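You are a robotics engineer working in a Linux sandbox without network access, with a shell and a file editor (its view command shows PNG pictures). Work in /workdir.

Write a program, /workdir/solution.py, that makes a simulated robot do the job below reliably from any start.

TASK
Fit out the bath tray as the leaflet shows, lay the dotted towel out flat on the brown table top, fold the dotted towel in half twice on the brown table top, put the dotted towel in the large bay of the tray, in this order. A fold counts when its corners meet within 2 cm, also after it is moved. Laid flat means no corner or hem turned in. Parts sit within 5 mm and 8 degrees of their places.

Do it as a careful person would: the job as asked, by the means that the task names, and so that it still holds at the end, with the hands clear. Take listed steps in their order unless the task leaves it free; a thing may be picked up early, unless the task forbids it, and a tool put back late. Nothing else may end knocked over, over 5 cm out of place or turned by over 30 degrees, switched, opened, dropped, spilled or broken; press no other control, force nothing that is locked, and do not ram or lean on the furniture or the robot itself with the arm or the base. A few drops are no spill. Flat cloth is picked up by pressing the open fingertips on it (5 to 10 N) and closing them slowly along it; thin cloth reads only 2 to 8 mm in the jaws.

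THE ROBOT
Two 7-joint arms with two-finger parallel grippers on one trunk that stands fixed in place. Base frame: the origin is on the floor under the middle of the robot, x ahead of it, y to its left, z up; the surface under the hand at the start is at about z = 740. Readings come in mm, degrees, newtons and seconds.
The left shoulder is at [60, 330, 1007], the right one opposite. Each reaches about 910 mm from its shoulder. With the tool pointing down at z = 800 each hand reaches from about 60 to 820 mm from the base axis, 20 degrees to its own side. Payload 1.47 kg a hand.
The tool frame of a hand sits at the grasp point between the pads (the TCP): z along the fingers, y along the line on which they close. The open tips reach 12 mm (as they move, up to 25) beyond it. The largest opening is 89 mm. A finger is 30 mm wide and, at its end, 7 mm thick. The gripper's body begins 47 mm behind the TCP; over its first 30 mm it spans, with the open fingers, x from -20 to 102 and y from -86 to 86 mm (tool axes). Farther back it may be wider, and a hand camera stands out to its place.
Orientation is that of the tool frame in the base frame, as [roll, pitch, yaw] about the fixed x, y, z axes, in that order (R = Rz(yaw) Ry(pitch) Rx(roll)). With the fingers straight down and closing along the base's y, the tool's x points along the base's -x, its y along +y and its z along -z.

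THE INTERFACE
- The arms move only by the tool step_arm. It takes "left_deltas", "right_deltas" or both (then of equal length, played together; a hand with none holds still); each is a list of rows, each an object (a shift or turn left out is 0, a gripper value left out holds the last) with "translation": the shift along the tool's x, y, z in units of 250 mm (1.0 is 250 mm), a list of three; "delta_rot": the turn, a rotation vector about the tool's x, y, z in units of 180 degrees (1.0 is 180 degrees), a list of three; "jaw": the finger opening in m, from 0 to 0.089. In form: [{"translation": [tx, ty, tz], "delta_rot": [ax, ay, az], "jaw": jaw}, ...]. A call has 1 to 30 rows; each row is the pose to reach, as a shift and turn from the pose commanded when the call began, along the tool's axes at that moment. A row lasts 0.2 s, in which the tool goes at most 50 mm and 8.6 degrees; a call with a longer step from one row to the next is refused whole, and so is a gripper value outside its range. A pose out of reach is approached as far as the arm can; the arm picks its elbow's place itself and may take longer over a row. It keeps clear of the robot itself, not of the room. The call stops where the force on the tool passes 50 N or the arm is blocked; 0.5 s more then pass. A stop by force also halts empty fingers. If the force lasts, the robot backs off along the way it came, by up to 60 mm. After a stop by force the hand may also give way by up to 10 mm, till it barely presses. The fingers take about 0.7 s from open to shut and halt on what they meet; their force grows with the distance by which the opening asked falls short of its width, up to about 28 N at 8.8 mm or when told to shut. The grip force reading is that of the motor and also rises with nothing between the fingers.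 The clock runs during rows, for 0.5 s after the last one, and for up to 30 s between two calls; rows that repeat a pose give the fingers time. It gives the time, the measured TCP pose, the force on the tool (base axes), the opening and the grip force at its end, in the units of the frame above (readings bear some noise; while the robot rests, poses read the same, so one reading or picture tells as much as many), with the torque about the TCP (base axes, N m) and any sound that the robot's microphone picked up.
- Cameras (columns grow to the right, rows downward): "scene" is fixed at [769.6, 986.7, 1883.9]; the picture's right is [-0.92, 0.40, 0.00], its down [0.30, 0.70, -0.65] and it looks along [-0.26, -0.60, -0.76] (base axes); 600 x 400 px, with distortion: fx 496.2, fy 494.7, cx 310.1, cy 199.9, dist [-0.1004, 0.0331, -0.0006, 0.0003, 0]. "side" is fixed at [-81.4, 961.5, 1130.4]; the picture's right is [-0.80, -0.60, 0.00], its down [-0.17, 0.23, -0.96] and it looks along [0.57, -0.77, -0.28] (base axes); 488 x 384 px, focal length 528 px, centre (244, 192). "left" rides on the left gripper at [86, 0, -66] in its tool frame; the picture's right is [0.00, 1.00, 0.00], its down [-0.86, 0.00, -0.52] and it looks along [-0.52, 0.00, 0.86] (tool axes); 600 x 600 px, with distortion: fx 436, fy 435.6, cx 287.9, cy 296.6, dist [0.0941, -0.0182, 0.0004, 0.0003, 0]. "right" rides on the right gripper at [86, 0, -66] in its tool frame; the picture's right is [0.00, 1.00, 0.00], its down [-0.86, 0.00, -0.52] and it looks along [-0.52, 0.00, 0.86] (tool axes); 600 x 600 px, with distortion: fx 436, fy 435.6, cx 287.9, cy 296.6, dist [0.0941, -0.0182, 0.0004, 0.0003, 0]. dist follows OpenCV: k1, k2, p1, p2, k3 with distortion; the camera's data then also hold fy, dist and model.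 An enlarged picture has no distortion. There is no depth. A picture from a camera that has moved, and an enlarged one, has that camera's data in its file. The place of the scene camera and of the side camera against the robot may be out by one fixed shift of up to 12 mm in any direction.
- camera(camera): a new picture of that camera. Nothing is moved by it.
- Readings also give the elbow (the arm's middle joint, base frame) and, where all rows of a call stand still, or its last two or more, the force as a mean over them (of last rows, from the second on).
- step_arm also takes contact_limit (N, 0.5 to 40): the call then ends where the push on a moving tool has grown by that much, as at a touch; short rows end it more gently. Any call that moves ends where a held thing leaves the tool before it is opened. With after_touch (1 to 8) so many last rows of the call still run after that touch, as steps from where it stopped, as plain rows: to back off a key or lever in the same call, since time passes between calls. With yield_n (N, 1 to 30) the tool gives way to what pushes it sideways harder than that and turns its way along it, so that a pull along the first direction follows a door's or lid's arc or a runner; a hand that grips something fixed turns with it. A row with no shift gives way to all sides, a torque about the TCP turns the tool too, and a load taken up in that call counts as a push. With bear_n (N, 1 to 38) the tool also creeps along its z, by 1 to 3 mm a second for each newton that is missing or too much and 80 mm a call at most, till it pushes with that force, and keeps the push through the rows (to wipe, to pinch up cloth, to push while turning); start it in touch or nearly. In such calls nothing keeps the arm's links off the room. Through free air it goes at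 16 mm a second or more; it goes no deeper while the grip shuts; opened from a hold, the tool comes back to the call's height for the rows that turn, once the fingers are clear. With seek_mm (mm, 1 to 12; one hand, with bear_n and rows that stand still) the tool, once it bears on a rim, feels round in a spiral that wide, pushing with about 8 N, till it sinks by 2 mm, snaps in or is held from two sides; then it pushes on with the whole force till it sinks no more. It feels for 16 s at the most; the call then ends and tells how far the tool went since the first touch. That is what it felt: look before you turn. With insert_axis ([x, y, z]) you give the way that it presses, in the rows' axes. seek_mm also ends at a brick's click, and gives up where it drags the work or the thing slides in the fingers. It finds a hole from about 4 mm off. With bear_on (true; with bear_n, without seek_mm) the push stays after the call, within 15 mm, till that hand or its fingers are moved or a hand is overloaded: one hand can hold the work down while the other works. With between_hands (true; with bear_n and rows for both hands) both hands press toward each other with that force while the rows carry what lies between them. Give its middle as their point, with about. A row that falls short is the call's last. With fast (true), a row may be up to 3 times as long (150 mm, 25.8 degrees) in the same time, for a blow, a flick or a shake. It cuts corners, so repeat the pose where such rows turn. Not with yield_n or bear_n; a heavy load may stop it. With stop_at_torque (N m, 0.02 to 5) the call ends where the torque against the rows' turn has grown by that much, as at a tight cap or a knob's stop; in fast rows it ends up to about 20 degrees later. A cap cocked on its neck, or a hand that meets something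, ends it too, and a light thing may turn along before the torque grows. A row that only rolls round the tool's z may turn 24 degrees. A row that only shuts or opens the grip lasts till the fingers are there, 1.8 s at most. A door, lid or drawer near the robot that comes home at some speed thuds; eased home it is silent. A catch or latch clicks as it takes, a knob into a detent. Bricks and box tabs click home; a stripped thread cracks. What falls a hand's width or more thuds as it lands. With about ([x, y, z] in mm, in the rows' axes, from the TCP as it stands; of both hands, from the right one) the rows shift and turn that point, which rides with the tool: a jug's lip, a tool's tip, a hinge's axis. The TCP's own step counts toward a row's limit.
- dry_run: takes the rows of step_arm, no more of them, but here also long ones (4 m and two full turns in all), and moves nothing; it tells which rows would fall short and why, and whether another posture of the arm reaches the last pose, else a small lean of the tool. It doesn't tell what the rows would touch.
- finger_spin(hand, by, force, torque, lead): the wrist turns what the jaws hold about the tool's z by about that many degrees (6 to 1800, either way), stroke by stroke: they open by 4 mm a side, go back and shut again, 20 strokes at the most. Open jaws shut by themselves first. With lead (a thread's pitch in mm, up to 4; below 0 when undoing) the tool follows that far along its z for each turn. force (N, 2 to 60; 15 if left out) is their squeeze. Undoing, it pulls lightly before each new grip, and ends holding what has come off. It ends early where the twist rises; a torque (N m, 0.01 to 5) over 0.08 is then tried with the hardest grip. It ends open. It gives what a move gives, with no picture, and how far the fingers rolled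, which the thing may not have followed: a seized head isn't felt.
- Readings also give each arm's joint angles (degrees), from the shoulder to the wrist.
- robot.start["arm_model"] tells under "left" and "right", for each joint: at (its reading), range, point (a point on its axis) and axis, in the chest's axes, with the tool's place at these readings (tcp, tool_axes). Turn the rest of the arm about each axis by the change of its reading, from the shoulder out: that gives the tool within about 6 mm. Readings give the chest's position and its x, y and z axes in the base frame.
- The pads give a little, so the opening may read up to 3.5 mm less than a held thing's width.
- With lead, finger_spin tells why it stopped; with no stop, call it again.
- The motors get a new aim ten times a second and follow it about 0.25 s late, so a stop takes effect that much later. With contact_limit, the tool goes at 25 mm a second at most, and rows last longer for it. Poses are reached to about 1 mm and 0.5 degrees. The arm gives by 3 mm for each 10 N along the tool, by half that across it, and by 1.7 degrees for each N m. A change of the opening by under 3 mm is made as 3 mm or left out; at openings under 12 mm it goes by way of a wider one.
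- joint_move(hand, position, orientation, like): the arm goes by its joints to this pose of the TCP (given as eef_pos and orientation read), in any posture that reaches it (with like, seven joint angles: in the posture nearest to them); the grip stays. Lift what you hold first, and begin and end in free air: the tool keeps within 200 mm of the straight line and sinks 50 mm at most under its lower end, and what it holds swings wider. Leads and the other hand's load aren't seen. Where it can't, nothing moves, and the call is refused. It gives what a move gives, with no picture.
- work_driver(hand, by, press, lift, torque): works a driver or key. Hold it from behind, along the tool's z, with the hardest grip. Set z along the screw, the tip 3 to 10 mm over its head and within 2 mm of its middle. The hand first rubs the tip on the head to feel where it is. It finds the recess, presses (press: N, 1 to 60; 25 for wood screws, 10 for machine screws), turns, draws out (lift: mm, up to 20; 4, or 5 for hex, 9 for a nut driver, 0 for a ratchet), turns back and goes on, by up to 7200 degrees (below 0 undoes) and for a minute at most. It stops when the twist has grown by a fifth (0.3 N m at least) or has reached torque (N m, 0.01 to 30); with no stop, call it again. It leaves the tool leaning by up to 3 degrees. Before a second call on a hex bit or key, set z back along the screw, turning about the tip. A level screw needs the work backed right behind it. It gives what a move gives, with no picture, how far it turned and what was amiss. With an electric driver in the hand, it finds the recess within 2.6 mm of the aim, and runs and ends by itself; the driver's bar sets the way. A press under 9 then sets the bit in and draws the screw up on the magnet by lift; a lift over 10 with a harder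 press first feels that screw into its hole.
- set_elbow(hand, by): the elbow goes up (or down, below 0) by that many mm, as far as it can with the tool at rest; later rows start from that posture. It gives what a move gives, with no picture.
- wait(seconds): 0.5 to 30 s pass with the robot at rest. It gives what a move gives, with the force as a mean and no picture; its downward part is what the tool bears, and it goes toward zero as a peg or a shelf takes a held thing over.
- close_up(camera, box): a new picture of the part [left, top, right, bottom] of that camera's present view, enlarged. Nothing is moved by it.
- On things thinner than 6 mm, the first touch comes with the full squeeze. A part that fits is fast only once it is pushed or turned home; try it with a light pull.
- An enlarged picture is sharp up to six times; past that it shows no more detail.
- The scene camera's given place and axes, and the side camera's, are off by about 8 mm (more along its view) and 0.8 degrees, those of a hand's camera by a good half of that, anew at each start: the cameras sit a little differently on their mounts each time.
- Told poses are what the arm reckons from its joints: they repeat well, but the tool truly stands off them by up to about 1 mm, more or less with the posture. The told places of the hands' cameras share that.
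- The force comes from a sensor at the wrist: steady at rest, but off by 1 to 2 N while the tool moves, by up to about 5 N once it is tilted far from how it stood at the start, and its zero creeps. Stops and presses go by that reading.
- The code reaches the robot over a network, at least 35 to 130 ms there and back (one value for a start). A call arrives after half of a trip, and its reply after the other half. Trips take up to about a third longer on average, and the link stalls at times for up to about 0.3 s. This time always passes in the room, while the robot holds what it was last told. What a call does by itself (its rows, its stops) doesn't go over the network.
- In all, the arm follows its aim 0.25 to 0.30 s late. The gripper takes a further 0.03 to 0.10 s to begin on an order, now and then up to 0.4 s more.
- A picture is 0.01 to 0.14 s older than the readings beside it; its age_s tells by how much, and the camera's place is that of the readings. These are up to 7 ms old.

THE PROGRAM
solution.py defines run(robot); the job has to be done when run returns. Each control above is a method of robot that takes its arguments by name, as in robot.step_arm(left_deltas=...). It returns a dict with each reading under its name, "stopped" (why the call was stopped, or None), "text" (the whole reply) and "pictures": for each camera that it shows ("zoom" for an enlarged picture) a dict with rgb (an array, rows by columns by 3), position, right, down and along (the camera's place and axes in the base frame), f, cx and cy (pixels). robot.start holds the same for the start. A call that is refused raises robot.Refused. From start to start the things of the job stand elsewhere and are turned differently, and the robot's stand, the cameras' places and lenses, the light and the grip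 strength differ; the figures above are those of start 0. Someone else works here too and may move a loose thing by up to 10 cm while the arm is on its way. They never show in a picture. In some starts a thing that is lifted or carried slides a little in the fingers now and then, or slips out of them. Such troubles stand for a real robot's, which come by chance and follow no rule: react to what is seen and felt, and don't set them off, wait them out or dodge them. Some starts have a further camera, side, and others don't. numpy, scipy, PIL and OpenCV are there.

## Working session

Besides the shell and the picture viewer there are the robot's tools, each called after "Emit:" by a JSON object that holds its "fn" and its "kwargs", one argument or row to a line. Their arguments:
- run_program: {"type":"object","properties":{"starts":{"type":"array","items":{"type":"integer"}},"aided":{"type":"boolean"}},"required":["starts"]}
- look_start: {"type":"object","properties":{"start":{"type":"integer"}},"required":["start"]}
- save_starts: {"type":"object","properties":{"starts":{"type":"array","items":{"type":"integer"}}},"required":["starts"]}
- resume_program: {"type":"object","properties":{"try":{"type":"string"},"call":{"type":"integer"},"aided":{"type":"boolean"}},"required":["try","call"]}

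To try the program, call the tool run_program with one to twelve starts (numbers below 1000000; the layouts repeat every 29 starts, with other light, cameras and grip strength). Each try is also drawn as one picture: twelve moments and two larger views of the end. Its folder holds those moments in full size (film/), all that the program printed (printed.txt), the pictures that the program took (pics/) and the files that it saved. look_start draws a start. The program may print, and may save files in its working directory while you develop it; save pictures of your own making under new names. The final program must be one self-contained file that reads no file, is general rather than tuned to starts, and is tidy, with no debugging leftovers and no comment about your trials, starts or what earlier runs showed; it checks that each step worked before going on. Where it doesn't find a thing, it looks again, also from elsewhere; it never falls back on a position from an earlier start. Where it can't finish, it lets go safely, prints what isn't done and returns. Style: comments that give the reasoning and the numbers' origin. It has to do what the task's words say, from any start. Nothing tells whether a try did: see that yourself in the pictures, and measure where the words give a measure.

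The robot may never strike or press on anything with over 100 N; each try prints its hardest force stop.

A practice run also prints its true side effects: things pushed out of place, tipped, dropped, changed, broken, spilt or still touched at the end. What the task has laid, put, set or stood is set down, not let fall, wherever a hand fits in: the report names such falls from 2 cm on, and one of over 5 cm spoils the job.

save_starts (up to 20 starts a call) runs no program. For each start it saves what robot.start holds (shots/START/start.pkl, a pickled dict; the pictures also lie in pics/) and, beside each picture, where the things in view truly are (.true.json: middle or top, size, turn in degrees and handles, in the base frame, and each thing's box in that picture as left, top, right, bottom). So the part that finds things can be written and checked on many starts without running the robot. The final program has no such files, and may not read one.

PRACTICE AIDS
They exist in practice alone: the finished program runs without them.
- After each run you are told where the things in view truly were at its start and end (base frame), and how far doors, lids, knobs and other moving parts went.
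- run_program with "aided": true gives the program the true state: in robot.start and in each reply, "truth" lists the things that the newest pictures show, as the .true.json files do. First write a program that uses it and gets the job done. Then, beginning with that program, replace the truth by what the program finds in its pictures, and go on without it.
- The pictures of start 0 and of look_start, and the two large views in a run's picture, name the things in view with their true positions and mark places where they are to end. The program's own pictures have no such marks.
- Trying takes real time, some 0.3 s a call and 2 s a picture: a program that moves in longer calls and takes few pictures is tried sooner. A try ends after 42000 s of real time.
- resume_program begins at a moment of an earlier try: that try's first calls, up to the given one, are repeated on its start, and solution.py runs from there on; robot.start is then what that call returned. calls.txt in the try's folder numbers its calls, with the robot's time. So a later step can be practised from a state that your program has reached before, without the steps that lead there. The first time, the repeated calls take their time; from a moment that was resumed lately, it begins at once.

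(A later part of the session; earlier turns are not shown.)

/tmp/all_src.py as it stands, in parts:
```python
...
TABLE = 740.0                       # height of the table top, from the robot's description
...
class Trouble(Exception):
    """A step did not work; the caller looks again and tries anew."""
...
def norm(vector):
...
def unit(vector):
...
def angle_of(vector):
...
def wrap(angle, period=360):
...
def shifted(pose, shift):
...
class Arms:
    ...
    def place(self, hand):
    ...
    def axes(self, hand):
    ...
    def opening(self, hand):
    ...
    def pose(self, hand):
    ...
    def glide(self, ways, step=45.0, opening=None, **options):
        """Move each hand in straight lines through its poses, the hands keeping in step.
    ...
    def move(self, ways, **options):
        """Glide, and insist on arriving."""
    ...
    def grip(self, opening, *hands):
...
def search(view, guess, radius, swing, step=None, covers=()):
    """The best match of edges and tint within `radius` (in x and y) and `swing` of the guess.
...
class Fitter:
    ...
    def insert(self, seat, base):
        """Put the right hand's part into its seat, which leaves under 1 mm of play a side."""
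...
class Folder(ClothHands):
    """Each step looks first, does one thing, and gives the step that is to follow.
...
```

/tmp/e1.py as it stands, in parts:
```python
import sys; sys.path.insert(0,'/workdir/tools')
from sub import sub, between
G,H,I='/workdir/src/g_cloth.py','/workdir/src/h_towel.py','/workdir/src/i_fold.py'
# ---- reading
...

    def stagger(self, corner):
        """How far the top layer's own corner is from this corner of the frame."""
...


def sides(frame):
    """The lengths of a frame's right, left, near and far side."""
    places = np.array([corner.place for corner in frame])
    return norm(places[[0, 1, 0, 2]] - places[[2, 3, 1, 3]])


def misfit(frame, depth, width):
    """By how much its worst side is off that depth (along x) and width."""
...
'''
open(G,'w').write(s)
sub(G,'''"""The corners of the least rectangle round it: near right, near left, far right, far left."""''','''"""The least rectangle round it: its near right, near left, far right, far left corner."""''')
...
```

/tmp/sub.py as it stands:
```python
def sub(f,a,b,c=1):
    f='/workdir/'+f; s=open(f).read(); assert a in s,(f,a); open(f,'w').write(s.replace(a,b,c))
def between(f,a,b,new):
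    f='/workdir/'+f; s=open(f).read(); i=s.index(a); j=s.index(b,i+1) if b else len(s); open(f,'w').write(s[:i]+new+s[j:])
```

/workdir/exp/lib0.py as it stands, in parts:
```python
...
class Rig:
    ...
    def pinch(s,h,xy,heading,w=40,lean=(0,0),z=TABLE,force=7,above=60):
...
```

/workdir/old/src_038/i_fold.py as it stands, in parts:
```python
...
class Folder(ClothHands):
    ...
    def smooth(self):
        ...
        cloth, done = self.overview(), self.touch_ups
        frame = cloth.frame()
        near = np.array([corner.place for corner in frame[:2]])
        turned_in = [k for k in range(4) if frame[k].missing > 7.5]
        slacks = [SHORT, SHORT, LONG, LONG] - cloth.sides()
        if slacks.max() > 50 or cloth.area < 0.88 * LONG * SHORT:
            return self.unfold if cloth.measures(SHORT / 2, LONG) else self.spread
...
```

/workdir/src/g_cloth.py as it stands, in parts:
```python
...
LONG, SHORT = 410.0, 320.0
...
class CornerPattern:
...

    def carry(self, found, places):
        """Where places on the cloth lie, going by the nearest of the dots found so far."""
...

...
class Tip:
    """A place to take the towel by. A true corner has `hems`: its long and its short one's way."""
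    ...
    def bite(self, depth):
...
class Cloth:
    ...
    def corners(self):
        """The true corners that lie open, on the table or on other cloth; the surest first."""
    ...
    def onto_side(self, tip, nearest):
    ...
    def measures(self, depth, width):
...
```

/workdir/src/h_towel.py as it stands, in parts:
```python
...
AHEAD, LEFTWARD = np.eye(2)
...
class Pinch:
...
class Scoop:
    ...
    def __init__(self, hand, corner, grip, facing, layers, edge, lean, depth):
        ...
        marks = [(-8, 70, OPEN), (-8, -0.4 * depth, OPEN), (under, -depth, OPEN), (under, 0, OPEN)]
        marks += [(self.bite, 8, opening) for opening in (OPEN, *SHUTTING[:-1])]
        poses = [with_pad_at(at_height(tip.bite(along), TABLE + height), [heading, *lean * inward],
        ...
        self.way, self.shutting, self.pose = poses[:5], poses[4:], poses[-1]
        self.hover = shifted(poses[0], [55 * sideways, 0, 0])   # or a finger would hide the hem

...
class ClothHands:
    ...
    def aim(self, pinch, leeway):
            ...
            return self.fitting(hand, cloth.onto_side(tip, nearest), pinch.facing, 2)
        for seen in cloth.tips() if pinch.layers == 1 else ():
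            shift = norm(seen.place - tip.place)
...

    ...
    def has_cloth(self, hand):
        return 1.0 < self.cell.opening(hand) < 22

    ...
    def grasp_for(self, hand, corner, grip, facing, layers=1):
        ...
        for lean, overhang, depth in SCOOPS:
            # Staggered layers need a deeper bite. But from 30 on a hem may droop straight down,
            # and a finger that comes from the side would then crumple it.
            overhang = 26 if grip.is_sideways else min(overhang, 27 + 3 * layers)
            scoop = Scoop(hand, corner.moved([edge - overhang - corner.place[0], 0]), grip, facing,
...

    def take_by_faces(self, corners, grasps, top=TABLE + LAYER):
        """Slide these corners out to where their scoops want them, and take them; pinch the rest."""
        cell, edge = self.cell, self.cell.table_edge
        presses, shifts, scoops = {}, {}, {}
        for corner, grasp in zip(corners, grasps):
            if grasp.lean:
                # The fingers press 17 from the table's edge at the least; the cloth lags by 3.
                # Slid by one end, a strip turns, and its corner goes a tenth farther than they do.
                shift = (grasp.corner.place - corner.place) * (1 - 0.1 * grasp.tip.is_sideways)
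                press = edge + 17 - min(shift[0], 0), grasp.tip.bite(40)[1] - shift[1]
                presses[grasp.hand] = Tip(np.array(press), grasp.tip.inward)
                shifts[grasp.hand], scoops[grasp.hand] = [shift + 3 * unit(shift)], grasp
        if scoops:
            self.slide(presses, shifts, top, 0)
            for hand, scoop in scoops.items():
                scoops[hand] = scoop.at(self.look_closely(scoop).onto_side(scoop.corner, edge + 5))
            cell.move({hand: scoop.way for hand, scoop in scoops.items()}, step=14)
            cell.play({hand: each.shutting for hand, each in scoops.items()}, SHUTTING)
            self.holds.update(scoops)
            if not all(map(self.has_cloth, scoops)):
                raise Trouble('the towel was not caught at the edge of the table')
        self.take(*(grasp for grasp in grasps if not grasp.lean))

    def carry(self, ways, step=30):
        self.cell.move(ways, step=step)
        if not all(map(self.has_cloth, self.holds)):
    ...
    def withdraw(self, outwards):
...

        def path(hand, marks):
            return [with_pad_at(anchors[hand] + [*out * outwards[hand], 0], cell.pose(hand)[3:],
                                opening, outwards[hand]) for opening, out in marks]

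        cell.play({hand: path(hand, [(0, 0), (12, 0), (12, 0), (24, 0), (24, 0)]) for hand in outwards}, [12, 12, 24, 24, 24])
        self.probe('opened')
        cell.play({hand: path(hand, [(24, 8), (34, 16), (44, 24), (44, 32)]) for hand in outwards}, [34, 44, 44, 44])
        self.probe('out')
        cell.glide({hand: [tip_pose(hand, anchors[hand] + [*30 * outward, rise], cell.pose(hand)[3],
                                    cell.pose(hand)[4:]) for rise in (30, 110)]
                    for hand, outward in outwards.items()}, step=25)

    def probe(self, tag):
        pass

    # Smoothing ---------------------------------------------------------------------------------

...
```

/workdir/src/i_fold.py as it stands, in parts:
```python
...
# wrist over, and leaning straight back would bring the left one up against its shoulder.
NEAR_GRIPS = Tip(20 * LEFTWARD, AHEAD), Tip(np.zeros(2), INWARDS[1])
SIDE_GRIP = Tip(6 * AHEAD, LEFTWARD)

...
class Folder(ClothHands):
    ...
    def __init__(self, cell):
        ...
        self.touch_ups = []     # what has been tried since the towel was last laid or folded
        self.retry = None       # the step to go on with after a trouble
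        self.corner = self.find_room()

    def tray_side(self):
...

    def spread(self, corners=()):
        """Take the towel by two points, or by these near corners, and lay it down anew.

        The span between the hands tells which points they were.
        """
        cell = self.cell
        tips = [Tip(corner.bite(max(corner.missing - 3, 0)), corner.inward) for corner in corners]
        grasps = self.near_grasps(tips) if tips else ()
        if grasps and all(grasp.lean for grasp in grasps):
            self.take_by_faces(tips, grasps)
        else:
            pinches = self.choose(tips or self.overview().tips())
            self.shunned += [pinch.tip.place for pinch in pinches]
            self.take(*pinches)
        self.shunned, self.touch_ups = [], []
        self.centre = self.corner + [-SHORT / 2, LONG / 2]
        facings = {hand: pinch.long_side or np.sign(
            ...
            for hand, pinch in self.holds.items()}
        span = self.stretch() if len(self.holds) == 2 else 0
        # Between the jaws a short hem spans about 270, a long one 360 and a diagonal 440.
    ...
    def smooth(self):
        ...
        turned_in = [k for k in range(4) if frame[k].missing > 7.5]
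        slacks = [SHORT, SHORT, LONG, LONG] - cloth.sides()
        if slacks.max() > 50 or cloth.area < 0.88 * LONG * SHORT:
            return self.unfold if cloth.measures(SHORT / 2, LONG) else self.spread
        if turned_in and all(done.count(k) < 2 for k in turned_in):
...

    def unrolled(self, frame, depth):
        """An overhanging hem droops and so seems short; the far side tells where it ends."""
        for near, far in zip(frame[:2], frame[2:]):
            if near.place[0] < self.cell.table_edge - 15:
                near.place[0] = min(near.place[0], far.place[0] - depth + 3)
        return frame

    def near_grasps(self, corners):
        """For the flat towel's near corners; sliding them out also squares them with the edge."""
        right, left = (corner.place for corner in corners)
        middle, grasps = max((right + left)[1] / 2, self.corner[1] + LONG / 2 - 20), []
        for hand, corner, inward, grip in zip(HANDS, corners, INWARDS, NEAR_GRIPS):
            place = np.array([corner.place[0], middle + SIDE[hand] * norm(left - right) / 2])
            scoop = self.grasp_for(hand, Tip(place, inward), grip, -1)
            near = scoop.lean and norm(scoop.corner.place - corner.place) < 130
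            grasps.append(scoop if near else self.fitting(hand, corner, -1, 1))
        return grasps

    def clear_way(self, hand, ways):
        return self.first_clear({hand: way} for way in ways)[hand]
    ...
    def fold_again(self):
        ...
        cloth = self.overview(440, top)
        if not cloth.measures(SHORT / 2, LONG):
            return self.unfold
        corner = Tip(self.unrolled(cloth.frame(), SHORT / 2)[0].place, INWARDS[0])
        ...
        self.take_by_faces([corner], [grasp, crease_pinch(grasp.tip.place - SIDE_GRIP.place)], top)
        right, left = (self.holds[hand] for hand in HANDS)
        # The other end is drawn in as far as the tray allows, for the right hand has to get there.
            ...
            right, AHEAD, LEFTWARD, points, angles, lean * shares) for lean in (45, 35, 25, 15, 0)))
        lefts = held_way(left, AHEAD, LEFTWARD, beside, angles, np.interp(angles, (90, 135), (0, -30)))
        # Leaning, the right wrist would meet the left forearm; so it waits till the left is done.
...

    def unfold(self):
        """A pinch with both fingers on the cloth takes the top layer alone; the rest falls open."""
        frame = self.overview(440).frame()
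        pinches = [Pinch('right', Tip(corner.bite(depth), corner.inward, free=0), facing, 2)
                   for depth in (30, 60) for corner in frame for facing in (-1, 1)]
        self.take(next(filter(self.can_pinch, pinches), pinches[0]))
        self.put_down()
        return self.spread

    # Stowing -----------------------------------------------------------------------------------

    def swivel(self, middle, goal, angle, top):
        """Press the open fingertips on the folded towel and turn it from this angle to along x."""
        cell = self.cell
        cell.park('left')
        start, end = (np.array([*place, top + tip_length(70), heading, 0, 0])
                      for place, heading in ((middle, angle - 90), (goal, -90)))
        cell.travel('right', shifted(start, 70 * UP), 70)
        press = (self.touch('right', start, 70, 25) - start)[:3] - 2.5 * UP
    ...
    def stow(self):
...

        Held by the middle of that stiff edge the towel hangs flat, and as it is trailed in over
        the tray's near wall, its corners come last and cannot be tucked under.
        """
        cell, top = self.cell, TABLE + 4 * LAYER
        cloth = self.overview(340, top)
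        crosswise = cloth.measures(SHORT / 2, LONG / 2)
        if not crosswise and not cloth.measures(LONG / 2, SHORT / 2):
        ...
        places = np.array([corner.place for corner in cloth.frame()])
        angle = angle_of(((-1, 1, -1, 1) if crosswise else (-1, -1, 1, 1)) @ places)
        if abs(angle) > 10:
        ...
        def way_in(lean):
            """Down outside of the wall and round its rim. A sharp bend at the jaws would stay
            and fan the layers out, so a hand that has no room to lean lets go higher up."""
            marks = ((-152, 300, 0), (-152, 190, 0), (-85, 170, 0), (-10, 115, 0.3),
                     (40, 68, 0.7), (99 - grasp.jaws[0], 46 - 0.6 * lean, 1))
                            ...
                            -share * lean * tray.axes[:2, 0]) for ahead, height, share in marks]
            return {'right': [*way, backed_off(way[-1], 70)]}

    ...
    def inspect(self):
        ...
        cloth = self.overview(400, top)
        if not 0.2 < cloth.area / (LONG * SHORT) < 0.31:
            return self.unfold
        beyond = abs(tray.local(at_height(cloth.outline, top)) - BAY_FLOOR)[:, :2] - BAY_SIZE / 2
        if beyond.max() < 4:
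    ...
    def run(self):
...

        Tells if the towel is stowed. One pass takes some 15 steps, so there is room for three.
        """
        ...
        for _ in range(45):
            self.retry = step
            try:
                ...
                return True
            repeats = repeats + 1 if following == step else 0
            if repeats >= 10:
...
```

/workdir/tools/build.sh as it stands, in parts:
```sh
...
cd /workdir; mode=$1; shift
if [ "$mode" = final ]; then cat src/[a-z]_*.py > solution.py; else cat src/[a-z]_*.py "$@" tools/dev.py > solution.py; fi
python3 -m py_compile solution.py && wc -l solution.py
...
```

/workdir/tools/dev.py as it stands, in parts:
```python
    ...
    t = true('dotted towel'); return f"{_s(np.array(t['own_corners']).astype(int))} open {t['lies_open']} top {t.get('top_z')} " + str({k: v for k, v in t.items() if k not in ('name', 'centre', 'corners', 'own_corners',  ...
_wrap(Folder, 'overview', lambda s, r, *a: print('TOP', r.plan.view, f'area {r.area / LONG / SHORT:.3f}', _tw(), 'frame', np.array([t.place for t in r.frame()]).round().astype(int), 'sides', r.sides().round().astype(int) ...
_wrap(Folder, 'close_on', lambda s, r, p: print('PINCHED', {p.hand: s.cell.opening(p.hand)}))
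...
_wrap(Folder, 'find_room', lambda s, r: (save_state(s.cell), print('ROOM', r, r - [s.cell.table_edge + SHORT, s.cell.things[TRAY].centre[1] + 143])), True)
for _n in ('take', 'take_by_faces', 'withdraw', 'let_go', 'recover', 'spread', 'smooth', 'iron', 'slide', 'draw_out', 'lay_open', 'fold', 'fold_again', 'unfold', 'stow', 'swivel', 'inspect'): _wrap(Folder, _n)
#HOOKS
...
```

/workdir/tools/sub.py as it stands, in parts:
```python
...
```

```bash
cd /workdir && sed -i "s#'/workdir/src/#'src/#g; s#open(G)#open('/workdir/'+G)#; s#open(G,'w')#open('/workdir/'+G,'w')#" /tmp/e1.py && python3 /tmp/e1.py && cat > /tmp/e2.py <<'EOF'
import sys; sys.path.insert(0,'/workdir/tools')
from sub import sub, between
G,H,I='src/g_cloth.py','src/h_towel.py','src/i_fold.py'
between(G,'    def stagger(self','\n\ndef sides(','''    def top_corner(self, corner):
        """Where the top layer's own corner lies by this one of the frame; unseen, well inside."""
        places = [each.place for each in self.corners()] + [corner.bite(25)]
        return min(places, key=lambda place: norm(place - corner.place))
''')
# ---- scoops
sub(H,'''        marks += [(self.bite, 8, opening) for''','''        marks += [(self.bite, 5, opening) for''')
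sub(H,'''        self.hover = shifted(poses[0], [55 * sideways, 0, 0])   # or a finger would hide the hem''',
'''        # From there a side hem is neither behind a finger nor out of the picture.
        self.hover = shifted(poses[0], sideways * np.array([55, -45, 0]))''')
sub(H,'''            # Staggered layers need a deeper bite. But from 30 on a hem may droop straight down,
            # and a finger that comes from the side would then crumple it.
            overhang = 26 if grip.is_sideways else min(overhang, 27 + 3 * layers)''',
'''            # Staggered layers need a deeper bite. But from 30 on a hem may droop straight down;
            # only a crease is stiffer. A finger that comes from the side needs 25 of room.
            overhang = 28 if grip.is_sideways else min(overhang, 15 + 9 * layers)''')
sub(H,'''        for seen in cloth.tips() if pinch.layers == 1 else ():''','''        for seen in cloth.tips() if pinch.layers == 1 and tip.free else ():''')
between(H,'    def take_by_faces(','    def carry(','''    def take_by_faces(self, corners, grasps, top=TABLE + LAYER):
        """Slide these corners out to where their scoops want them and take them; pinch the rest."""
        cell, edge = self.cell, self.cell.table_edge
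        presses, shifts, scoops = {}, {}, {}
        for corner, grasp in zip(corners, grasps):
            if grasp.lean:
                # The fingers press 17 from the table's edge at the least; the cloth lags by 3.
                # Slid by one end, a strip turns, and its corner goes a tenth farther than they do.
                shift = (grasp.corner.place - corner.place) * (1 - 0.1 * grasp.tip.is_sideways)
                press = edge + 17 - min(shift[0], 0), grasp.tip.bite(40)[1] - shift[1]
                presses[grasp.hand] = Tip(np.array(press), grasp.tip.inward)
                shifts[grasp.hand], scoops[grasp.hand] = [shift + 3 * unit(shift)], grasp
        if scoops:
            if norm(list(shifts.values())).max() > 8:
                self.slide(presses, shifts, top, 0)
            for hand, scoop in scoops.items():
                scoops[hand] = scoop.at(self.look_closely(scoop).onto_side(scoop.corner, edge + 5))
            cell.move({hand: scoop.way for hand, scoop in scoops.items()}, step=14)
            cell.play({hand: each.shutting for hand, each in scoops.items()}, SHUTTING)
            self.holds.update(scoops)
            if not all(map(self.has_cloth, scoops)):
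                raise Trouble('the towel was not caught at the edge of the table')
        self.take(*(grasp for grasp in grasps if not grasp.lean))

''')
between(H,'        def path(hand, marks):','    # Smoothing ---','''        def path(hand, marks):
            return [with_pad_at(anchors[hand] + [*out * outwards[hand], 0], cell.pose(hand)[3:],
                                opening, outwards[hand]) for opening, out in marks]

        # The poses allow for the fingers being a row late.
        marks = ((0, 0), (12, 0), (12, 0), (24, 0), (24, 0), (24, 0), (24, 0),
                 (24, 8), (34, 16), (44, 24), (44, 32), (44, 32))
        openings = [opening for opening, _ in (*marks[1:], marks[-1])]
        cell.play({hand: path(hand, marks) for hand in outwards}, openings)
        cell.glide({hand: [tip_pose(hand, anchors[hand] + [*30 * outward, rise], cell.pose(hand)[3],
                                    cell.pose(hand)[4:]) for rise in (30, 110)]
                    for hand, outward in outwards.items()}, step=25)

''')
# ---- folding
sub(I,'''NEAR_GRIPS = Tip(20 * LEFTWARD, AHEAD), Tip(np.zeros(2), INWARDS[1])
SIDE_GRIP = Tip(6 * AHEAD, LEFTWARD)''','''NEAR_GRIPS = Tip(20 * LEFTWARD, AHEAD), Tip(-10 * LEFTWARD, INWARDS[1])
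SIDE_GRIP = Tip(3 * AHEAD, LEFTWARD)''')
sub(I,'''        self.retry = None       # the step to go on with after a trouble
''','''        self.retry = None       # the step to go on with after a trouble
        self.refolds = 4        # how often a fold may still be undone for being askew
''')
sub(I,'''        span = self.stretch() if len(self.holds) == 2 else 0''','''        span = self.stretch() if len(self.holds) == 2 else 0''')
between(I,'    def spread(self, corners=()):','        self.shunned, self.touch_ups = [], []','''    def spread(self, corners=()):
        """Take the towel by two points, or by these near corners, and lay it down anew."""
        tips = [Tip(corner.bite(max(corner.missing - 3, 0)), corner.inward) for corner in corners]
        grasps = self.near_grasps(tips) if tips else ()
        if grasps and all(grasp.lean for grasp in grasps):
            self.take_by_faces(tips, grasps)
        else:
            pinches = self.choose(tips or self.overview().tips())
            self.shunned += [pinch.tip.place for pinch in pinches]
            self.take(*pinches)
        return self.shake_out()

    def shake_out(self):
        """Hang up what the hands have, and lay it down; their span tells which points it is."""
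        cell = self.cell
''')
sub(I,'''        slacks = [SHORT, SHORT, LONG, LONG] - cloth.sides()''','''        slacks = [SHORT, SHORT, LONG, LONG] - sides(frame)''')
sub(I,'''            return self.unfold if cloth.measures(SHORT / 2, LONG) else self.spread''','''            return self.unfold if misfit(frame, SHORT / 2, LONG) < 30 else self.spread''')
between(I,'    def unrolled(self','    def near_grasps(','''    def unrolled(self, frame, depth):
        """An overhanging hem droops and so seems short; the far side tells where it ends."""
        for near, far in zip(frame[:2], frame[2:]):
            if near.place[0] < self.cell.table_edge - 8:
                near.place[0] = min(near.place[0], far.place[0] - depth + 3)
                near.missing -= 6
        return frame

    def is_askew(self, cloth, corner, excess, limit):
        """Tells if the layers' corners seem more than `limit` apart, while there are tries left.

        A short top layer shows as such; a long one adds half of its excess to the folded towel.
        """
        gap = max(norm(cloth.top_corner(corner) - corner.place) + 3, corner.missing + 4, 2 * excess)
        askew = gap > limit and corner.place[0] > self.cell.table_edge and self.refolds > 0
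        self.refolds -= askew
        return askew

''')
between(I,'''        if not cloth.measures(SHORT / 2, LONG):
            return self.unfold''','        right, left = (self.holds[hand] for hand in HANDS)','''        frame = self.unrolled(cloth.frame(), SHORT / 2)
        if misfit(frame, SHORT / 2, LONG) > 30 or any(
                self.is_askew(cloth, corner, side - SHORT / 2, 17)
                for corner, side in zip(frame[:2], sides(frame))):
            return self.unfold
        corner = Tip(frame[0].place, INWARDS[0])
        grasp = self.grasp_for('right', corner, SIDE_GRIP, -1, 2)
        self.take_by_faces([corner], [grasp], top)
        if cell.opening('right') < 2.1:     # one layer reads up to 1.9, two read 2.4 or more
            self.withdraw({'right': -LEFTWARD})
            raise Trouble('a layer of the towel was missed')
        self.take(crease_pinch(self.holds['right'].tip.place - SIDE_GRIP.place))
''')
sub(I,'''        lefts = held_way(left, AHEAD, LEFTWARD, beside, angles, np.interp(angles, (90, 135), (0, -30)))''',
'''        leans = np.interp(angles, (90, 135), (0, -30))
        lefts = held_way(left, AHEAD, LEFTWARD, beside, angles, leans)''')
between(I,'    def unfold(self):','    # Stowing ---','''    def unfold(self):
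        """A pinch with both fingers on the cloth takes the top layer alone; the rest falls open.

        A strip is so taken by both ends of its upper hem, which may lay it flat at once.
        """
        cloth = self.overview(440)
        frame = cloth.frame()
        if misfit(frame, SHORT / 2, LONG) < 30:
            self.take(*self.choose([Tip(cloth.top_corner(corner) + 16 * corner.inward,
                                        corner.inward, free=0) for corner in frame[:2]]))
            return self.shake_out()
        frame.sort(key=lambda corner: norm(cloth.top_corner(corner) - corner.place))
        pinches = [Pinch('right', Tip(corner.bite(depth), corner.inward, free=0), facing, 2)
                   for depth in (30, 60) for corner in frame for facing in (-1, 1)]
        self.take(next(filter(self.can_pinch, pinches), pinches[0]))
        return self.shake_out()

''')
between(I,'''        crosswise = cloth.measures(SHORT / 2, LONG / 2)''','''        angle = angle_of(((-1, 1''','''        frame = self.unrolled(cloth.frame(), LONG / 2)
        crosswise = misfit(frame, SHORT / 2, LONG / 2) < 30
        if (self.is_askew(cloth, frame[1], sides(frame)[2] - LONG / 2, 19) if crosswise
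                else misfit(frame, LONG / 2, SHORT / 2) > 30):
            return self.unfold
        places = np.array([corner.place for corner in frame])
''')
sub(I,'''        Held by the middle of that stiff edge the towel hangs flat, and as it is trailed in over
        the tray's near wall, its corners come last and cannot be tucked under.
''','''        Held by the middle of that stiff edge the towel hangs flat, and as it is trailed in over
        the tray's near wall, its corners come last and cannot be tucked under. The hand turns
        right round on the way: with the same side up, the bends in taking and laying cancel out,
        while they would otherwise stagger the layers by 4 mm each.
''')
between(I,'''            marks = ((-152, 300, 0), (-152, 190, 0)''','''            return {'right': [*way, backed_off''','''            marks = (*[(-170, 300, 0)] * 6, (-170, 200, 0), (-85, 170, 0), (-10, 115, 0.3),
                     (40, 68, 0.7), (99 - grasp.jaws[0], 46 - 0.6 * lean, 1))
            way = [tip_pose('right', floor + tray.axes @ [ahead, 0, height], wrap(tray.yaw) - 270,
                            -share * lean * tray.axes[:2, 0]) for ahead, height, share in marks]
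''')
sub(I,'''            """Down outside of the wall and round its rim. A sharp bend at the jaws would stay
            and fan the layers out, so a hand that has no room to lean lets go higher up."""''',
'''            """A pause for it to hang still, then down outside of the wall and round its rim.

            A sharp bend at the jaws would stay, so a hand that cannot lean lets go higher up.
            """''')
between(I,'''        if not 0.2 < cloth.area / (LONG * SHORT) < 0.31:''','''        beyond = abs(''','''        frame = cloth.frame()
        if (misfit(frame, LONG / 2, SHORT / 2) > 30
                or self.is_askew(cloth, frame[0], sides(frame)[0] - LONG / 2 - 3, 23)):
            return self.unfold
''')
between(I,'''        Tells if the towel is stowed. One pass''','''            self.retry = step''','''        Tells if the towel is stowed. One pass takes some 15 steps, so there is room for five.
        """
        step, repeats = self.spread, 0
        self.recover()
        for _ in range(75):
''')
sub(I,'''            repeats = repeats + 1 if following == step else 0''','''            repeats = repeats + (step != self.smooth) if following == step else 0''')
sub('tools/dev.py',"r.sides().round()","sides(r.frame()).round()")
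EOF
python3 /tmp/e2.py && sed -n '/def stow/,/def recover/p' src/i_fold.py; cat tools/build.sh; cat tools/mocktest.py | head -70
```

```text
    def stow(self):
        """Turn the second fold's crease to the table's edge, take it there, and lay it in the bay.

        Held by the middle of that stiff edge the towel hangs flat, and as it is trailed in over
        the tray's near wall, its corners come last and cannot be tucked under. The hand turns
        right round on the way: with the same side up, the bends in taking and laying cancel out,
        while they would otherwise stagger the layers by 4 mm each.
        """
        cell, top = self.cell, TABLE + 4 * LAYER
        cloth = self.overview(340, top)
        frame = self.unrolled(cloth.frame(), LONG / 2)
        crosswise = misfit(frame, SHORT / 2, LONG / 2) < 30
        if (self.is_askew(cloth, frame[1], sides(frame)[2] - LONG / 2, 19) if crosswise
                else misfit(frame, LONG / 2, SHORT / 2) > 30):
            return self.unfold
        places = np.array([corner.place for corner in frame])
        angle = angle_of(((-1, 1, -1, 1) if crosswise else (-1, -1, 1, 1)) @ places)
        if abs(angle) > 10:
            goal = np.maximum(places.mean(0), (cell.table_edge + 125, self.tray_side() + 155))
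            self.swivel(places.mean(0), goal, angle, top)
            return self.stow
        corner, crease = Tip(places[1], INWARDS[1]), Tip((places[0] - places[1]) / 2, toward(angle))
        cell.view_tray()
        grasp, tray = self.grasp_for('right', corner, crease, -1, 2), cell.things[TRAY]
        floor = tray.world(BAY_FLOOR)
        lift = [tip_pose('right', at_height(grasp.tip.bite(ahead), TABLE + height), grasp.pose[3],
                         share * grasp.lean * crease.inward)
                for ahead, height, share in ((55, 60, 0.5), (100, 150, 0), (150, 305, 0))]

        def way_in(lean):
            """A pause for it to hang still, then down outside of the wall and round its rim.

            A sharp bend at the jaws would stay, so a hand that cannot lean lets go higher up.
            """
            marks = (*[(-170, 300, 0)] * 6, (-170, 200, 0), (-85, 170, 0), (-10, 115, 0.3),
                     (40, 68, 0.7), (99 - grasp.jaws[0], 46 - 0.6 * lean, 1))
            way = [tip_pose('right', floor + tray.axes @ [ahead, 0, height], wrap(tray.yaw) - 270,
                            -share * lean * tray.axes[:2, 0]) for ahead, height, share in marks]
            return {'right': [*way, backed_off(way[-1], 70)]}

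        way = self.first_clear(map(way_in, (35, 25, 15, 0)), 26)['right']
        self.take_by_faces([corner], [grasp], top)
        self.carry({'right': lift + way[:-1]})
        self.centre, self.retry, self.touch_ups, self.holds = floor[:2], self.inspect, [], {}
        cell.grip(26, 'right')
        cell.move({'right': way[-1]}, step=12)
        return self.inspect

    def inspect(self):
        """The folded towel has to lie whole within the bay."""
        tray = self.cell.things[TRAY]
        floor = tray.world(BAY_FLOOR)
        top = floor[2] + 4 * LAYER
        cloth = self.overview(400, top)
        frame = cloth.frame()
        if (misfit(frame, LONG / 2, SHORT / 2) > 30
                or self.is_askew(cloth, frame[0], sides(frame)[0] - LONG / 2 - 3, 23)):
            return self.unfold
        beyond = abs(tray.local(at_height(cloth.outline, top)) - BAY_FLOOR)[:, :2] - BAY_SIZE / 2
        if beyond.max() < 4:
            return None
        self.slide({'right': Tip(self.centre - 34 * AHEAD, AHEAD)},
                   {'right': [floor[:2] - self.centre]}, top)
        return self.inspect

    def recover(self):
#!/bin/sh
# build.sh final | build.sh dev [experiment.py ...]
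cd /workdir; mode=$1; shift
if [ "$mode" = final ]; then cat src/[a-z]_*.py > solution.py; else cat src/[a-z]_*.py "$@" tools/dev.py > solution.py; fi
python3 -m py_compile solution.py && wc -l solution.py
mkdir -p /tmp/imp && cd /tmp/imp && python3 -c "import runpy; runpy.run_path('/workdir/solution.py')"
exec(open('/workdir/tools/mock.py').read())
import traceback
np.set_printoptions(suppress=True,linewidth=200)
for k,case in CASES.items():
    if len(sys.argv)>1 and str(k) not in sys.argv[1:]: continue
    r,c=mock_cell(*case); t0=time.time(); f=Folder(c); c.view_tray=lambda: c.look_at('right', c.things[TRAY].world([-25, 95, 35]), 210, 180); print('##',k,case[:2],f.corner,f.corner-case[:2]-[320,0],'cpu %.1f'%(time.time()-t0),end=' ')
    r.towel=(f.corner+[-160,205],0.5,r.towel[2]); f.true_up=lambda *a: False
    _p=c.play
    def play(paths,op,**k):
        if sys._getframe(1).f_code.co_name=='iron': r.ironed+=len(paths)
        return _p(paths,op,**k)
    c.play=play; _i=f.iron
    def iron(e,*a,**k):
        r.ironed=0; _i(e,*a,**k)
        if r.ironed<len(e): r.log.append(f'call - ironed {r.ironed}/{len(e)}')
    f.iron=iron
    def attempt(name,fn):
        r.log.clear()
        try: fn()
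        except Exception: print('\n   FAIL',name,[x.name for x in traceback.extract_tb(sys.exc_info()[2])][2:],sys.exc_info()[1],end=''); f.holds={}; [c.glide({h:lifted_to(c.pose(h),max(900,c.place(h)[2]))}) for h in SIDE]
        seen={}; [seen.setdefault(l.split()[1],l) for l in r.log]; [print('\n   ',name,l,end='') for l in list(seen.values())[:2]]
    FULL=os.environ.get('FULL'); globals()['SQUARE']=int(os.environ.get('SQ',1))
    for sp in (440,360,270,360) if FULL else ():
        r.spans=[sp]; attempt(f'spread{sp}',f.spread)
    for h,i in (('left',1),('right',0)) if FULL else ():
        F=f.overview(520).frame(); c.park('left'); attempt('draw'+h,lambda:(f.take(Pinch(h,F[i],SIDE[h])),f.draw_out(h)))
    F=f.overview(520).frame()
    for a,b in ((0,1),(2,3)) if FULL else (): attempt(f'tug{a}{b}',lambda:f.slide({'right':F[a],'left':F[b]},{'right':[(0,-8)],'left':[(0,8)]}))
    [attempt('iron',lambda:f.iron(cs)) for cs in by_hands(F,range(4)) if FULL]
    off=np.array(eval(os.environ.get('OFF','0,0'))); r.towel=(r.towel[0]+off,0.5,r.towel[2])
    def slide(c_,s_,*a):
        _s(c_,s_,*a)
        r.towel=(r.towel[0]+list(s_.values())[0][-1],*r.towel[1:])
    _s=f.slide; f.slide=slide; Cloth.stray=lambda s,c: np.array([-1.,1.])
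    _t=f.take_by_faces
    def tbf(t,g,*a): print([getattr(x,'lean') for x in g],end=''); _t(t,g,*a)
    f.take_by_faces=tbf
    _w=f.withdraw
    def wd(o): print('w',[int(norm(c.pose(h)[4:])) for h in o],end=' '); _w(o)
    f.withdraw=wd
    if FULL:
        keep=r.towel; r.spans=[376]; attempt('turnover',lambda:f.spread(f.overview().frame()[:2])); r.towel=keep
    attempt('fold1',lambda:r.log.append('call spread!') if f.smooth()==f.spread else 0); r.towel=(np.array([c.table_edge+100,f.corner[1]+205]),0.5,(160,410))
    attempt('fold2',f.fold_again); r.towel=(f.centre.copy(),0.5,(160,205))
    _v=f.swivel
    def swv(m,g,a,t): _v(m,g,a,t); r.towel=(g.copy(),0.5,(205,160))
    f.swivel=swv; attempt('swivel',f.stow)
    _g=c.grip; c.grip=lambda o,*h:(print('g',c.pose('right')[4:].round(),end='') if o==26 else 0,_g(o,*h))
    attempt('stow',lambda:r.log.append('call notstowed!') if f.stow()!=f.inspect else 0)
    r.towel=(f.centre+[0,-40],0.5,(205,160)); attempt('inspect1',f.inspect); attempt('inspect',lambda:r.log.append('call unfold!') if f.inspect() else 0)
    attempt('unfold',f.unfold)
    print(' sim',round(r.t),'cpu',round(time.time()-t0))
```

```bash
cd /workdir && cat > /tmp/e3.py <<'EOF'
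import sys; sys.path.insert(0,'/workdir/tools')
from sub import sub, between
G,H,I='src/g_cloth.py','src/h_towel.py','src/i_fold.py'
between(I,'''        frame = self.unrolled(cloth.frame(), LONG / 2)
        crosswise''','''        places = np.array([corner.place for corner in frame])''','''        frame = cloth.frame()
        crosswise = misfit(frame, SHORT / 2, LONG / 2) < 30
        if (self.is_askew(cloth, frame[1], sides(frame)[2] - LONG / 2, 19) if crosswise
                else misfit(self.unrolled(frame, LONG / 2), LONG / 2, SHORT / 2) > 30):
            return self.unfold
''')
sub(I,'''            self.withdraw({'right': -LEFTWARD})
            raise Trouble('a layer of the towel was missed')
''','''            return self.shake_out()
''')
EOF
python3 /tmp/e3.py; for r in runs/047_* runs/04[456]_*; do echo -n "${r:5:3}:${r:14} "; grep -h -A16 "> take_by_faces" $r/log.txt | grep -E "step_ (l16|r16)" | grep -E "4[45]\.[0-9](,|\])|3[1245]\.[0-9](,|\])" | sed -E 's/.*r16 \[[^,]*,[^,]*,[^,]*,(-?[0-9]+)[^]]*\] [^ ]* w([0-9.]+) g([0-9]+).*/h\1:\2(\3)/' | tr '\n' ' ' | cut -c1-200; echo; done; sed -n 1,200p tools/mock.py | grep -n "class\|def \|Cloth" | head -40
```

```text
047:270 h0:2.4(23) h-88:10.4(27) 

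047:271 h-0:1.9(28) h-88:3.5(27) 

047:272 h0:1.6(23) h-82:8.1(28) 

047:274 
047:277 
047:283 
047:287 
047:288 h0:1.7(21) h-82:6.4(14) 

047:290 
047:292 
047:293 
047:295 
044:240 h-0:2.4(25) h-88:88.9(0) h-88:7.7(24) 

045:240 h0:2.4(24) h-87:4.9(25) 

046:240 h0:3.1(10) h-87:4.5(24) 

3:class Mock:
4:    class Refused(Exception): pass
5:    def __init__(s, edge, ty):
9:    def reply(s,stopped=None):
14:    def step_arm(s,contact_limit=None,**k):
36:    def joint_move(s,hand,position,orientation,like):
38:    def wait(s,seconds): return s.reply()
39:    def camera(s,camera):
49:def mock_cell(edge,ty,footR,footL):
```

```bash
cd /workdir && for r in runs/047_* runs/04[456]_*; do echo -n "${r:5:3}:${r:14} "; python3 - $r <<'EOF'
import sys,re
L=open(sys.argv[1]+'/log.txt').read().split('\n'); o=[]
for i,l in enumerate(L):
    if 'step_ l16' in l or ('step_ r16' in l and 'PEEK held' in ''.join(L[i:i+30]) and re.search(r',4[45]\.\d\] F',l)):
        ws=re.findall(r'([lr])16 .*? w([\d.]+) g(\d+)',l)
        if all(float(w[1])<20 and float(w[1])>0 for w in ws): o.append('/'.join(f'{h}{w}({g})' for h,w,g in ws))
print(' '.join(o[:8]))
EOF
done; sed -n 36,62p tools/mock.py | cut -c1-260
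```

```text
047:270 l1.5(28)/r2.0(27) l1.2(28)/r2.4(28) l2.0(23)/r2.0(28) r2.4(23)
047:271 l1.6(28)/r2.4(28) l1.1(28)/r2.4(28) r1.9(28)
047:272 l2.1(23)/r2.1(24) l2.1(28)/r1.6(28) r1.6(23)
047:274 
047:277 l1.5(28)/r2.5(28) l1.1(28)/r2.5(28)
047:283 l2.1(22)/r2.1(28) l2.4(28)/r3.3(5) l1.5(22)/r2.1(21) l2.1(28)/r2.1(22)
047:287 l2.0(22)/r2.0(28) l2.0(28)/r2.0(27) l2.0(22)/r1.6(28)
047:288 l2.0(21)/r2.0(22) l2.5(24)/r2.0(28) l2.0(23)/r2.8(22) r1.7(21)
047:290 l1.9(21)/r1.9(24) l2.4(24)/r1.9(22) l1.9(20)/r1.9(24) l2.4(8)/r2.4(20)
047:292 
047:293 l2.3(28)/r2.3(28) l2.3(28)/r3.2(28)
047:295 l2.3(14)/r2.3(15) l2.1(13)/r8.1(15) l2.9(20)/r3.1(22) l2.1(21)/r2.9(13) l2.3(14)/r2.9(14) l2.1(12)/r2.1(21)
044:240 l2.1(19)/r2.1(22) r2.4(25)
045:240 l2.1(19)/r2.1(21) r2.4(24)
046:240 l2.4(25)/r2.1(18) l2.1(25)/r2.1(25)
    def joint_move(s,hand,position,orientation,like):
        s.p[hand]=in_range(hand,pose_from(position,Rotation.from_euler('xyz',orientation,degrees=True).as_matrix(),0)); return s.reply()
    def wait(s,seconds): return s.reply()
    def camera(s,camera):
        p=s.p[camera]; A=tool_axes(p); pic=dict(position=p[:3]+A@LENS,right=A@[0,1,0],down=A@[-.857,0,-.515],along=A@[-.515,0,.857],f=436,cx=300,cy=300)
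        x,y=np.meshgrid(*[(np.arange(1200)+.5-600)/872]*2); d=x[...,None]*pic['right']+y[...,None]*pic['down']+pic['along']
        P=(pic['position']+d*((743-pic['position'][2])/np.minimum(d[...,2:],-.01)))[...,:2]-s.towel[0]
        v=P@toward(s.towel[1])+s.towel[2][0]/2; u=P@toward(s.towel[1]+90)+s.towel[2][1]/2
        inside=(u>0)&(v>0)&(v<s.towel[2][0])&(u<s.towel[2][1]); odd=u//13.666%2
        dot=(np.hypot(u%13.666-6.83,(v+6.83*odd)%13.666-6.83)<3.3)&(v>3.5)&(v<s.towel[2][0]-3.5)
        im=np.where(inside[...,None],np.where(dot[...,None],[30,45,95],[235,230,215]),[130,92,70]).astype(np.uint8)
        pic['rgb']=cv2.GaussianBlur(cv2.resize(im,(600,600),interpolation=cv2.INTER_AREA),(0,0),.6)
        r=s.reply(); r['pictures']={camera:pic}; return r
def mock_cell(edge,ty,footR,footL):
    r=Mock(edge,ty); c=r.cell=Cell(r); c.table_edge=edge; c.things[TRAY]=Thing(TRAY,[edge+180,ty-143,761],np.eye(3))
    for st in LEAFLET_STEPS: c.things[st[0]]=Fitter(c).seat(*st)
    a,b=np.add(footR,[edge,ty]),np.add(footL,[edge,ty]); sh,ac=grid(np.linspace(0,1,22),np.linspace(-212,212,30)).T
    c.leaflet=np.vstack([np.stack([sh*155,ac,sh*265],1),np.stack([sh*193,ac,0*sh],1)])@turn(UP*(angle_of(b-a)-90)).T+at_height((a+b)/2,TABLE)
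    c.walls=np.vstack([grid([edge+700], np.arange(ty-513, 800, 40), range(740,1400,40)),grid(np.arange(100, edge+700, 40), [ty-513], range(740,1400,40))])
    c.heap=at_height([r.towel[0]],760)
    for cam in c.cameras.values(): cam.table_tones=tones(np.array([130,92,70.]))
    return r,c
CASES=pickle.load(open('/workdir/tools/rooms.pkl','rb'))
```

```bash
cd /workdir && cat > /tmp/e4.py <<'EOF'
import sys; sys.path.insert(0,'/workdir/tools')
from sub import sub, between
G,H,I='src/g_cloth.py','src/h_towel.py','src/i_fold.py'
between(I,'    def is_askew(self','    def near_grasps(','''    def may_refold(self):
        self.refolds -= 1
        return self.refolds >= 0

    def is_askew(self, cloth, corner, excess, limit):
        """Tells if the layers' corners seem more than `limit` apart, while there are tries left.

        A short top layer shows as such; a long one adds half of its excess to the folded towel.
        """
        gap = max(norm(cloth.top_corner(corner) - corner.place) + 3, corner.missing + 4, 2 * excess)
        return gap > limit and corner.place[0] > self.cell.table_edge and self.may_refold()

''')
sub(I,'''        if cell.opening('right') < 2.1:     # one layer reads up to 1.9, two read 2.4 or more
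''','''        if cell.opening('right') < 1.95 and self.may_refold():      # a layer was missed
''')
sub(H,'return 1.0 < self.cell.opening(hand) < 22','return 0.7 < self.cell.opening(hand) < 22')
sub('tools/mocktest.py',"f.true_up=lambda *a: False","f.refolds=0")
EOF
python3 /tmp/e4.py; sh tools/build.sh final; time python3 tools/mocktest.py 2>&1 | cut -c1-220 | head -70
```

```text
2795 solution.py
## 0 (295.0, -107.0) [630.  53.] [ 15. 160.] cpu 0.7 [45, 45]w [44, 44] [45]w [29] w [44] [45]g [-35.  -0.] sim 236 cpu 12
## 1 (345.0, -157.0) [683.   3.] [ 18. 160.] cpu 0.4 [45, 45]w [44, 44] [45]w [29] w [44] [45]g [-25.   0.] sim 236 cpu 11
## 2 (195.0, -107.0) [542.  73.] [ 27. 180.] cpu 0.6 [0, 45]w [44, 44] 
    fold1 call 8 left [227. 442. 762. 225.  -0.   0.] spare 524 roll 11
    fold1 call 9 left [209. 442. 815. 225.  -0.   0.] spare 526 roll 8[0]w [29] w [44] 
    fold2 call 43 right [237. 131. 890.  -0.  -0. -45.] gap 0[0]g [-35.   0.]
   FAIL unfold ['shake_out', 'put_down', 'draw_out', 'let_go', 'first_clear'] there is no room to lay the towel sim 215 cpu 12
## 3 (345.0, -207.0) [668.  13.] [  3. 220.] cpu 0.4 [45, 45]w [44, 44] [45]w [29] w [44] [45]g [-25.   0.] sim 238 cpu 12
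## 4 (395.0, -257.0) [721. -57.] [  6. 200.] cpu 0.4 [45, 45]w [44, 44] [45]w [29] w [44] [45]g [-15.   0.] sim 239 cpu 12
## 7 (395.0, -257.0) [733. -57.] [ 18. 200.] cpu 0.4 [45, 45]w [44, 44] [45]w [29] w [44] [45]g [-15.   0.] sim 239 cpu 11
## 9 (395.0, -157.0) [718. -57.] [  3. 100.] cpu 0.4 [45, 45]w [44, 44] [45]w [29] w [44] [45]g [-15.   0.] sim 234 cpu 11
## 10 (245.0, -257.0) [571.  63.] [  6. 320.] cpu 0.4 [35, 45]w [44, 44] [45]w [29] w [44] [35]g [-35.  -0.] sim 242 cpu 12
## 14 (295.0, -207.0) [642.  53.] [ 27. 260.] cpu 0.4 [45, 45]w [44, 44] [45]w [29] w [44] [45]g [-35.   0.]
   FAIL unfold ['shake_out', 'put_down', 'draw_out', 'let_go', 'first_clear'] there is no room to lay the towel sim 240 cpu 11
## 16 (245.0, -157.0) [565.  63.] [  0. 220.] cpu 0.5 [35, 45]w [44, 44] [45]w [29] w [44] [35]g [-35.   0.] sim 239 cpu 11
## 17 (395.0, -207.0) [736. -67.] [ 21. 140.] cpu 0.4 [45, 45]w [44, 44] [45]w [29] w [44] [45]g [-15.   0.] sim 235 cpu 11
## 20 (345.0, -207.0) [692.  13.] [ 27. 220.] cpu 0.4 [45, 45]w [44, 44] [45]w [29] w [44] [45]g [-25.   0.] sim 238 cpu 12
## 21 (395.0, -307.0) [742. -67.] [ 27. 240.] cpu 0.4 [45, 45]w [44, 44] [45]w [29] w [44] [45]g [-15.   0.] sim 240 cpu 12
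## 22 (395.0, -307.0) [718. -67.] [  3. 240.] cpu 0.4 [45, 45]w [44, 44] [45]w [29] w [44] [45]g [-15.   0.] sim 240 cpu 12
## 23 (395.0, -257.0) [742. -57.] [ 27. 200.] cpu 0.4 [45, 45]w [44, 44] [45]w [29] w [44] [45]g [-15.   0.] sim 239 cpu 12
## 24 (395.0, -157.0) [742. -57.] [ 27. 100.] cpu 0.4 [45, 45]w [44, 44] [45]w [29] w [44] [45]g [-15.   0.] sim 234 cpu 11
## 26 (295.0, -207.0) [627.  53.] [ 12. 260.] cpu 0.4 [45, 45]w [44, 44] [45]w [29] w [44] [45]g [-35.   0.] sim 240 cpu 11
real	3m15.949s
user	3m0.876s
sys	0m18.211s
```

```bash
cd /workdir && cat > exp/b2.py <<'EOF'
LIMIT, PICS = 4000, 0
_inspect = Folder.inspect
def inspect(self):
    r = _inspect(self)
    if r is None:
        c = np.array(true('dotted towel')['own_corners'], float); print('DONE gap', norm(c[:, None] - c).max(), 'xy', norm((c[:, None] - c)[..., :2]).max())
        if START % 2: return self.unfold
    return r
Folder.inspect = inspect
_askew = Folder.is_askew
def is_askew(self, cloth, corner, excess, limit):
    r = _askew(self, cloth, corner, excess, limit); print('  askew', r, cloth.top_corner(corner) - corner.place, corner.missing, excess); return r
Folder.is_askew = is_askew
EOF
sed -i "s/for _n in ('take', 'take_by_faces'/for _n in ('shake_out', 'take', 'take_by_faces'/" tools/dev.py
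sh tools/build.sh dev exp/r.py exp/g1.py exp/b2.py
```

```text
3008 solution.py
```

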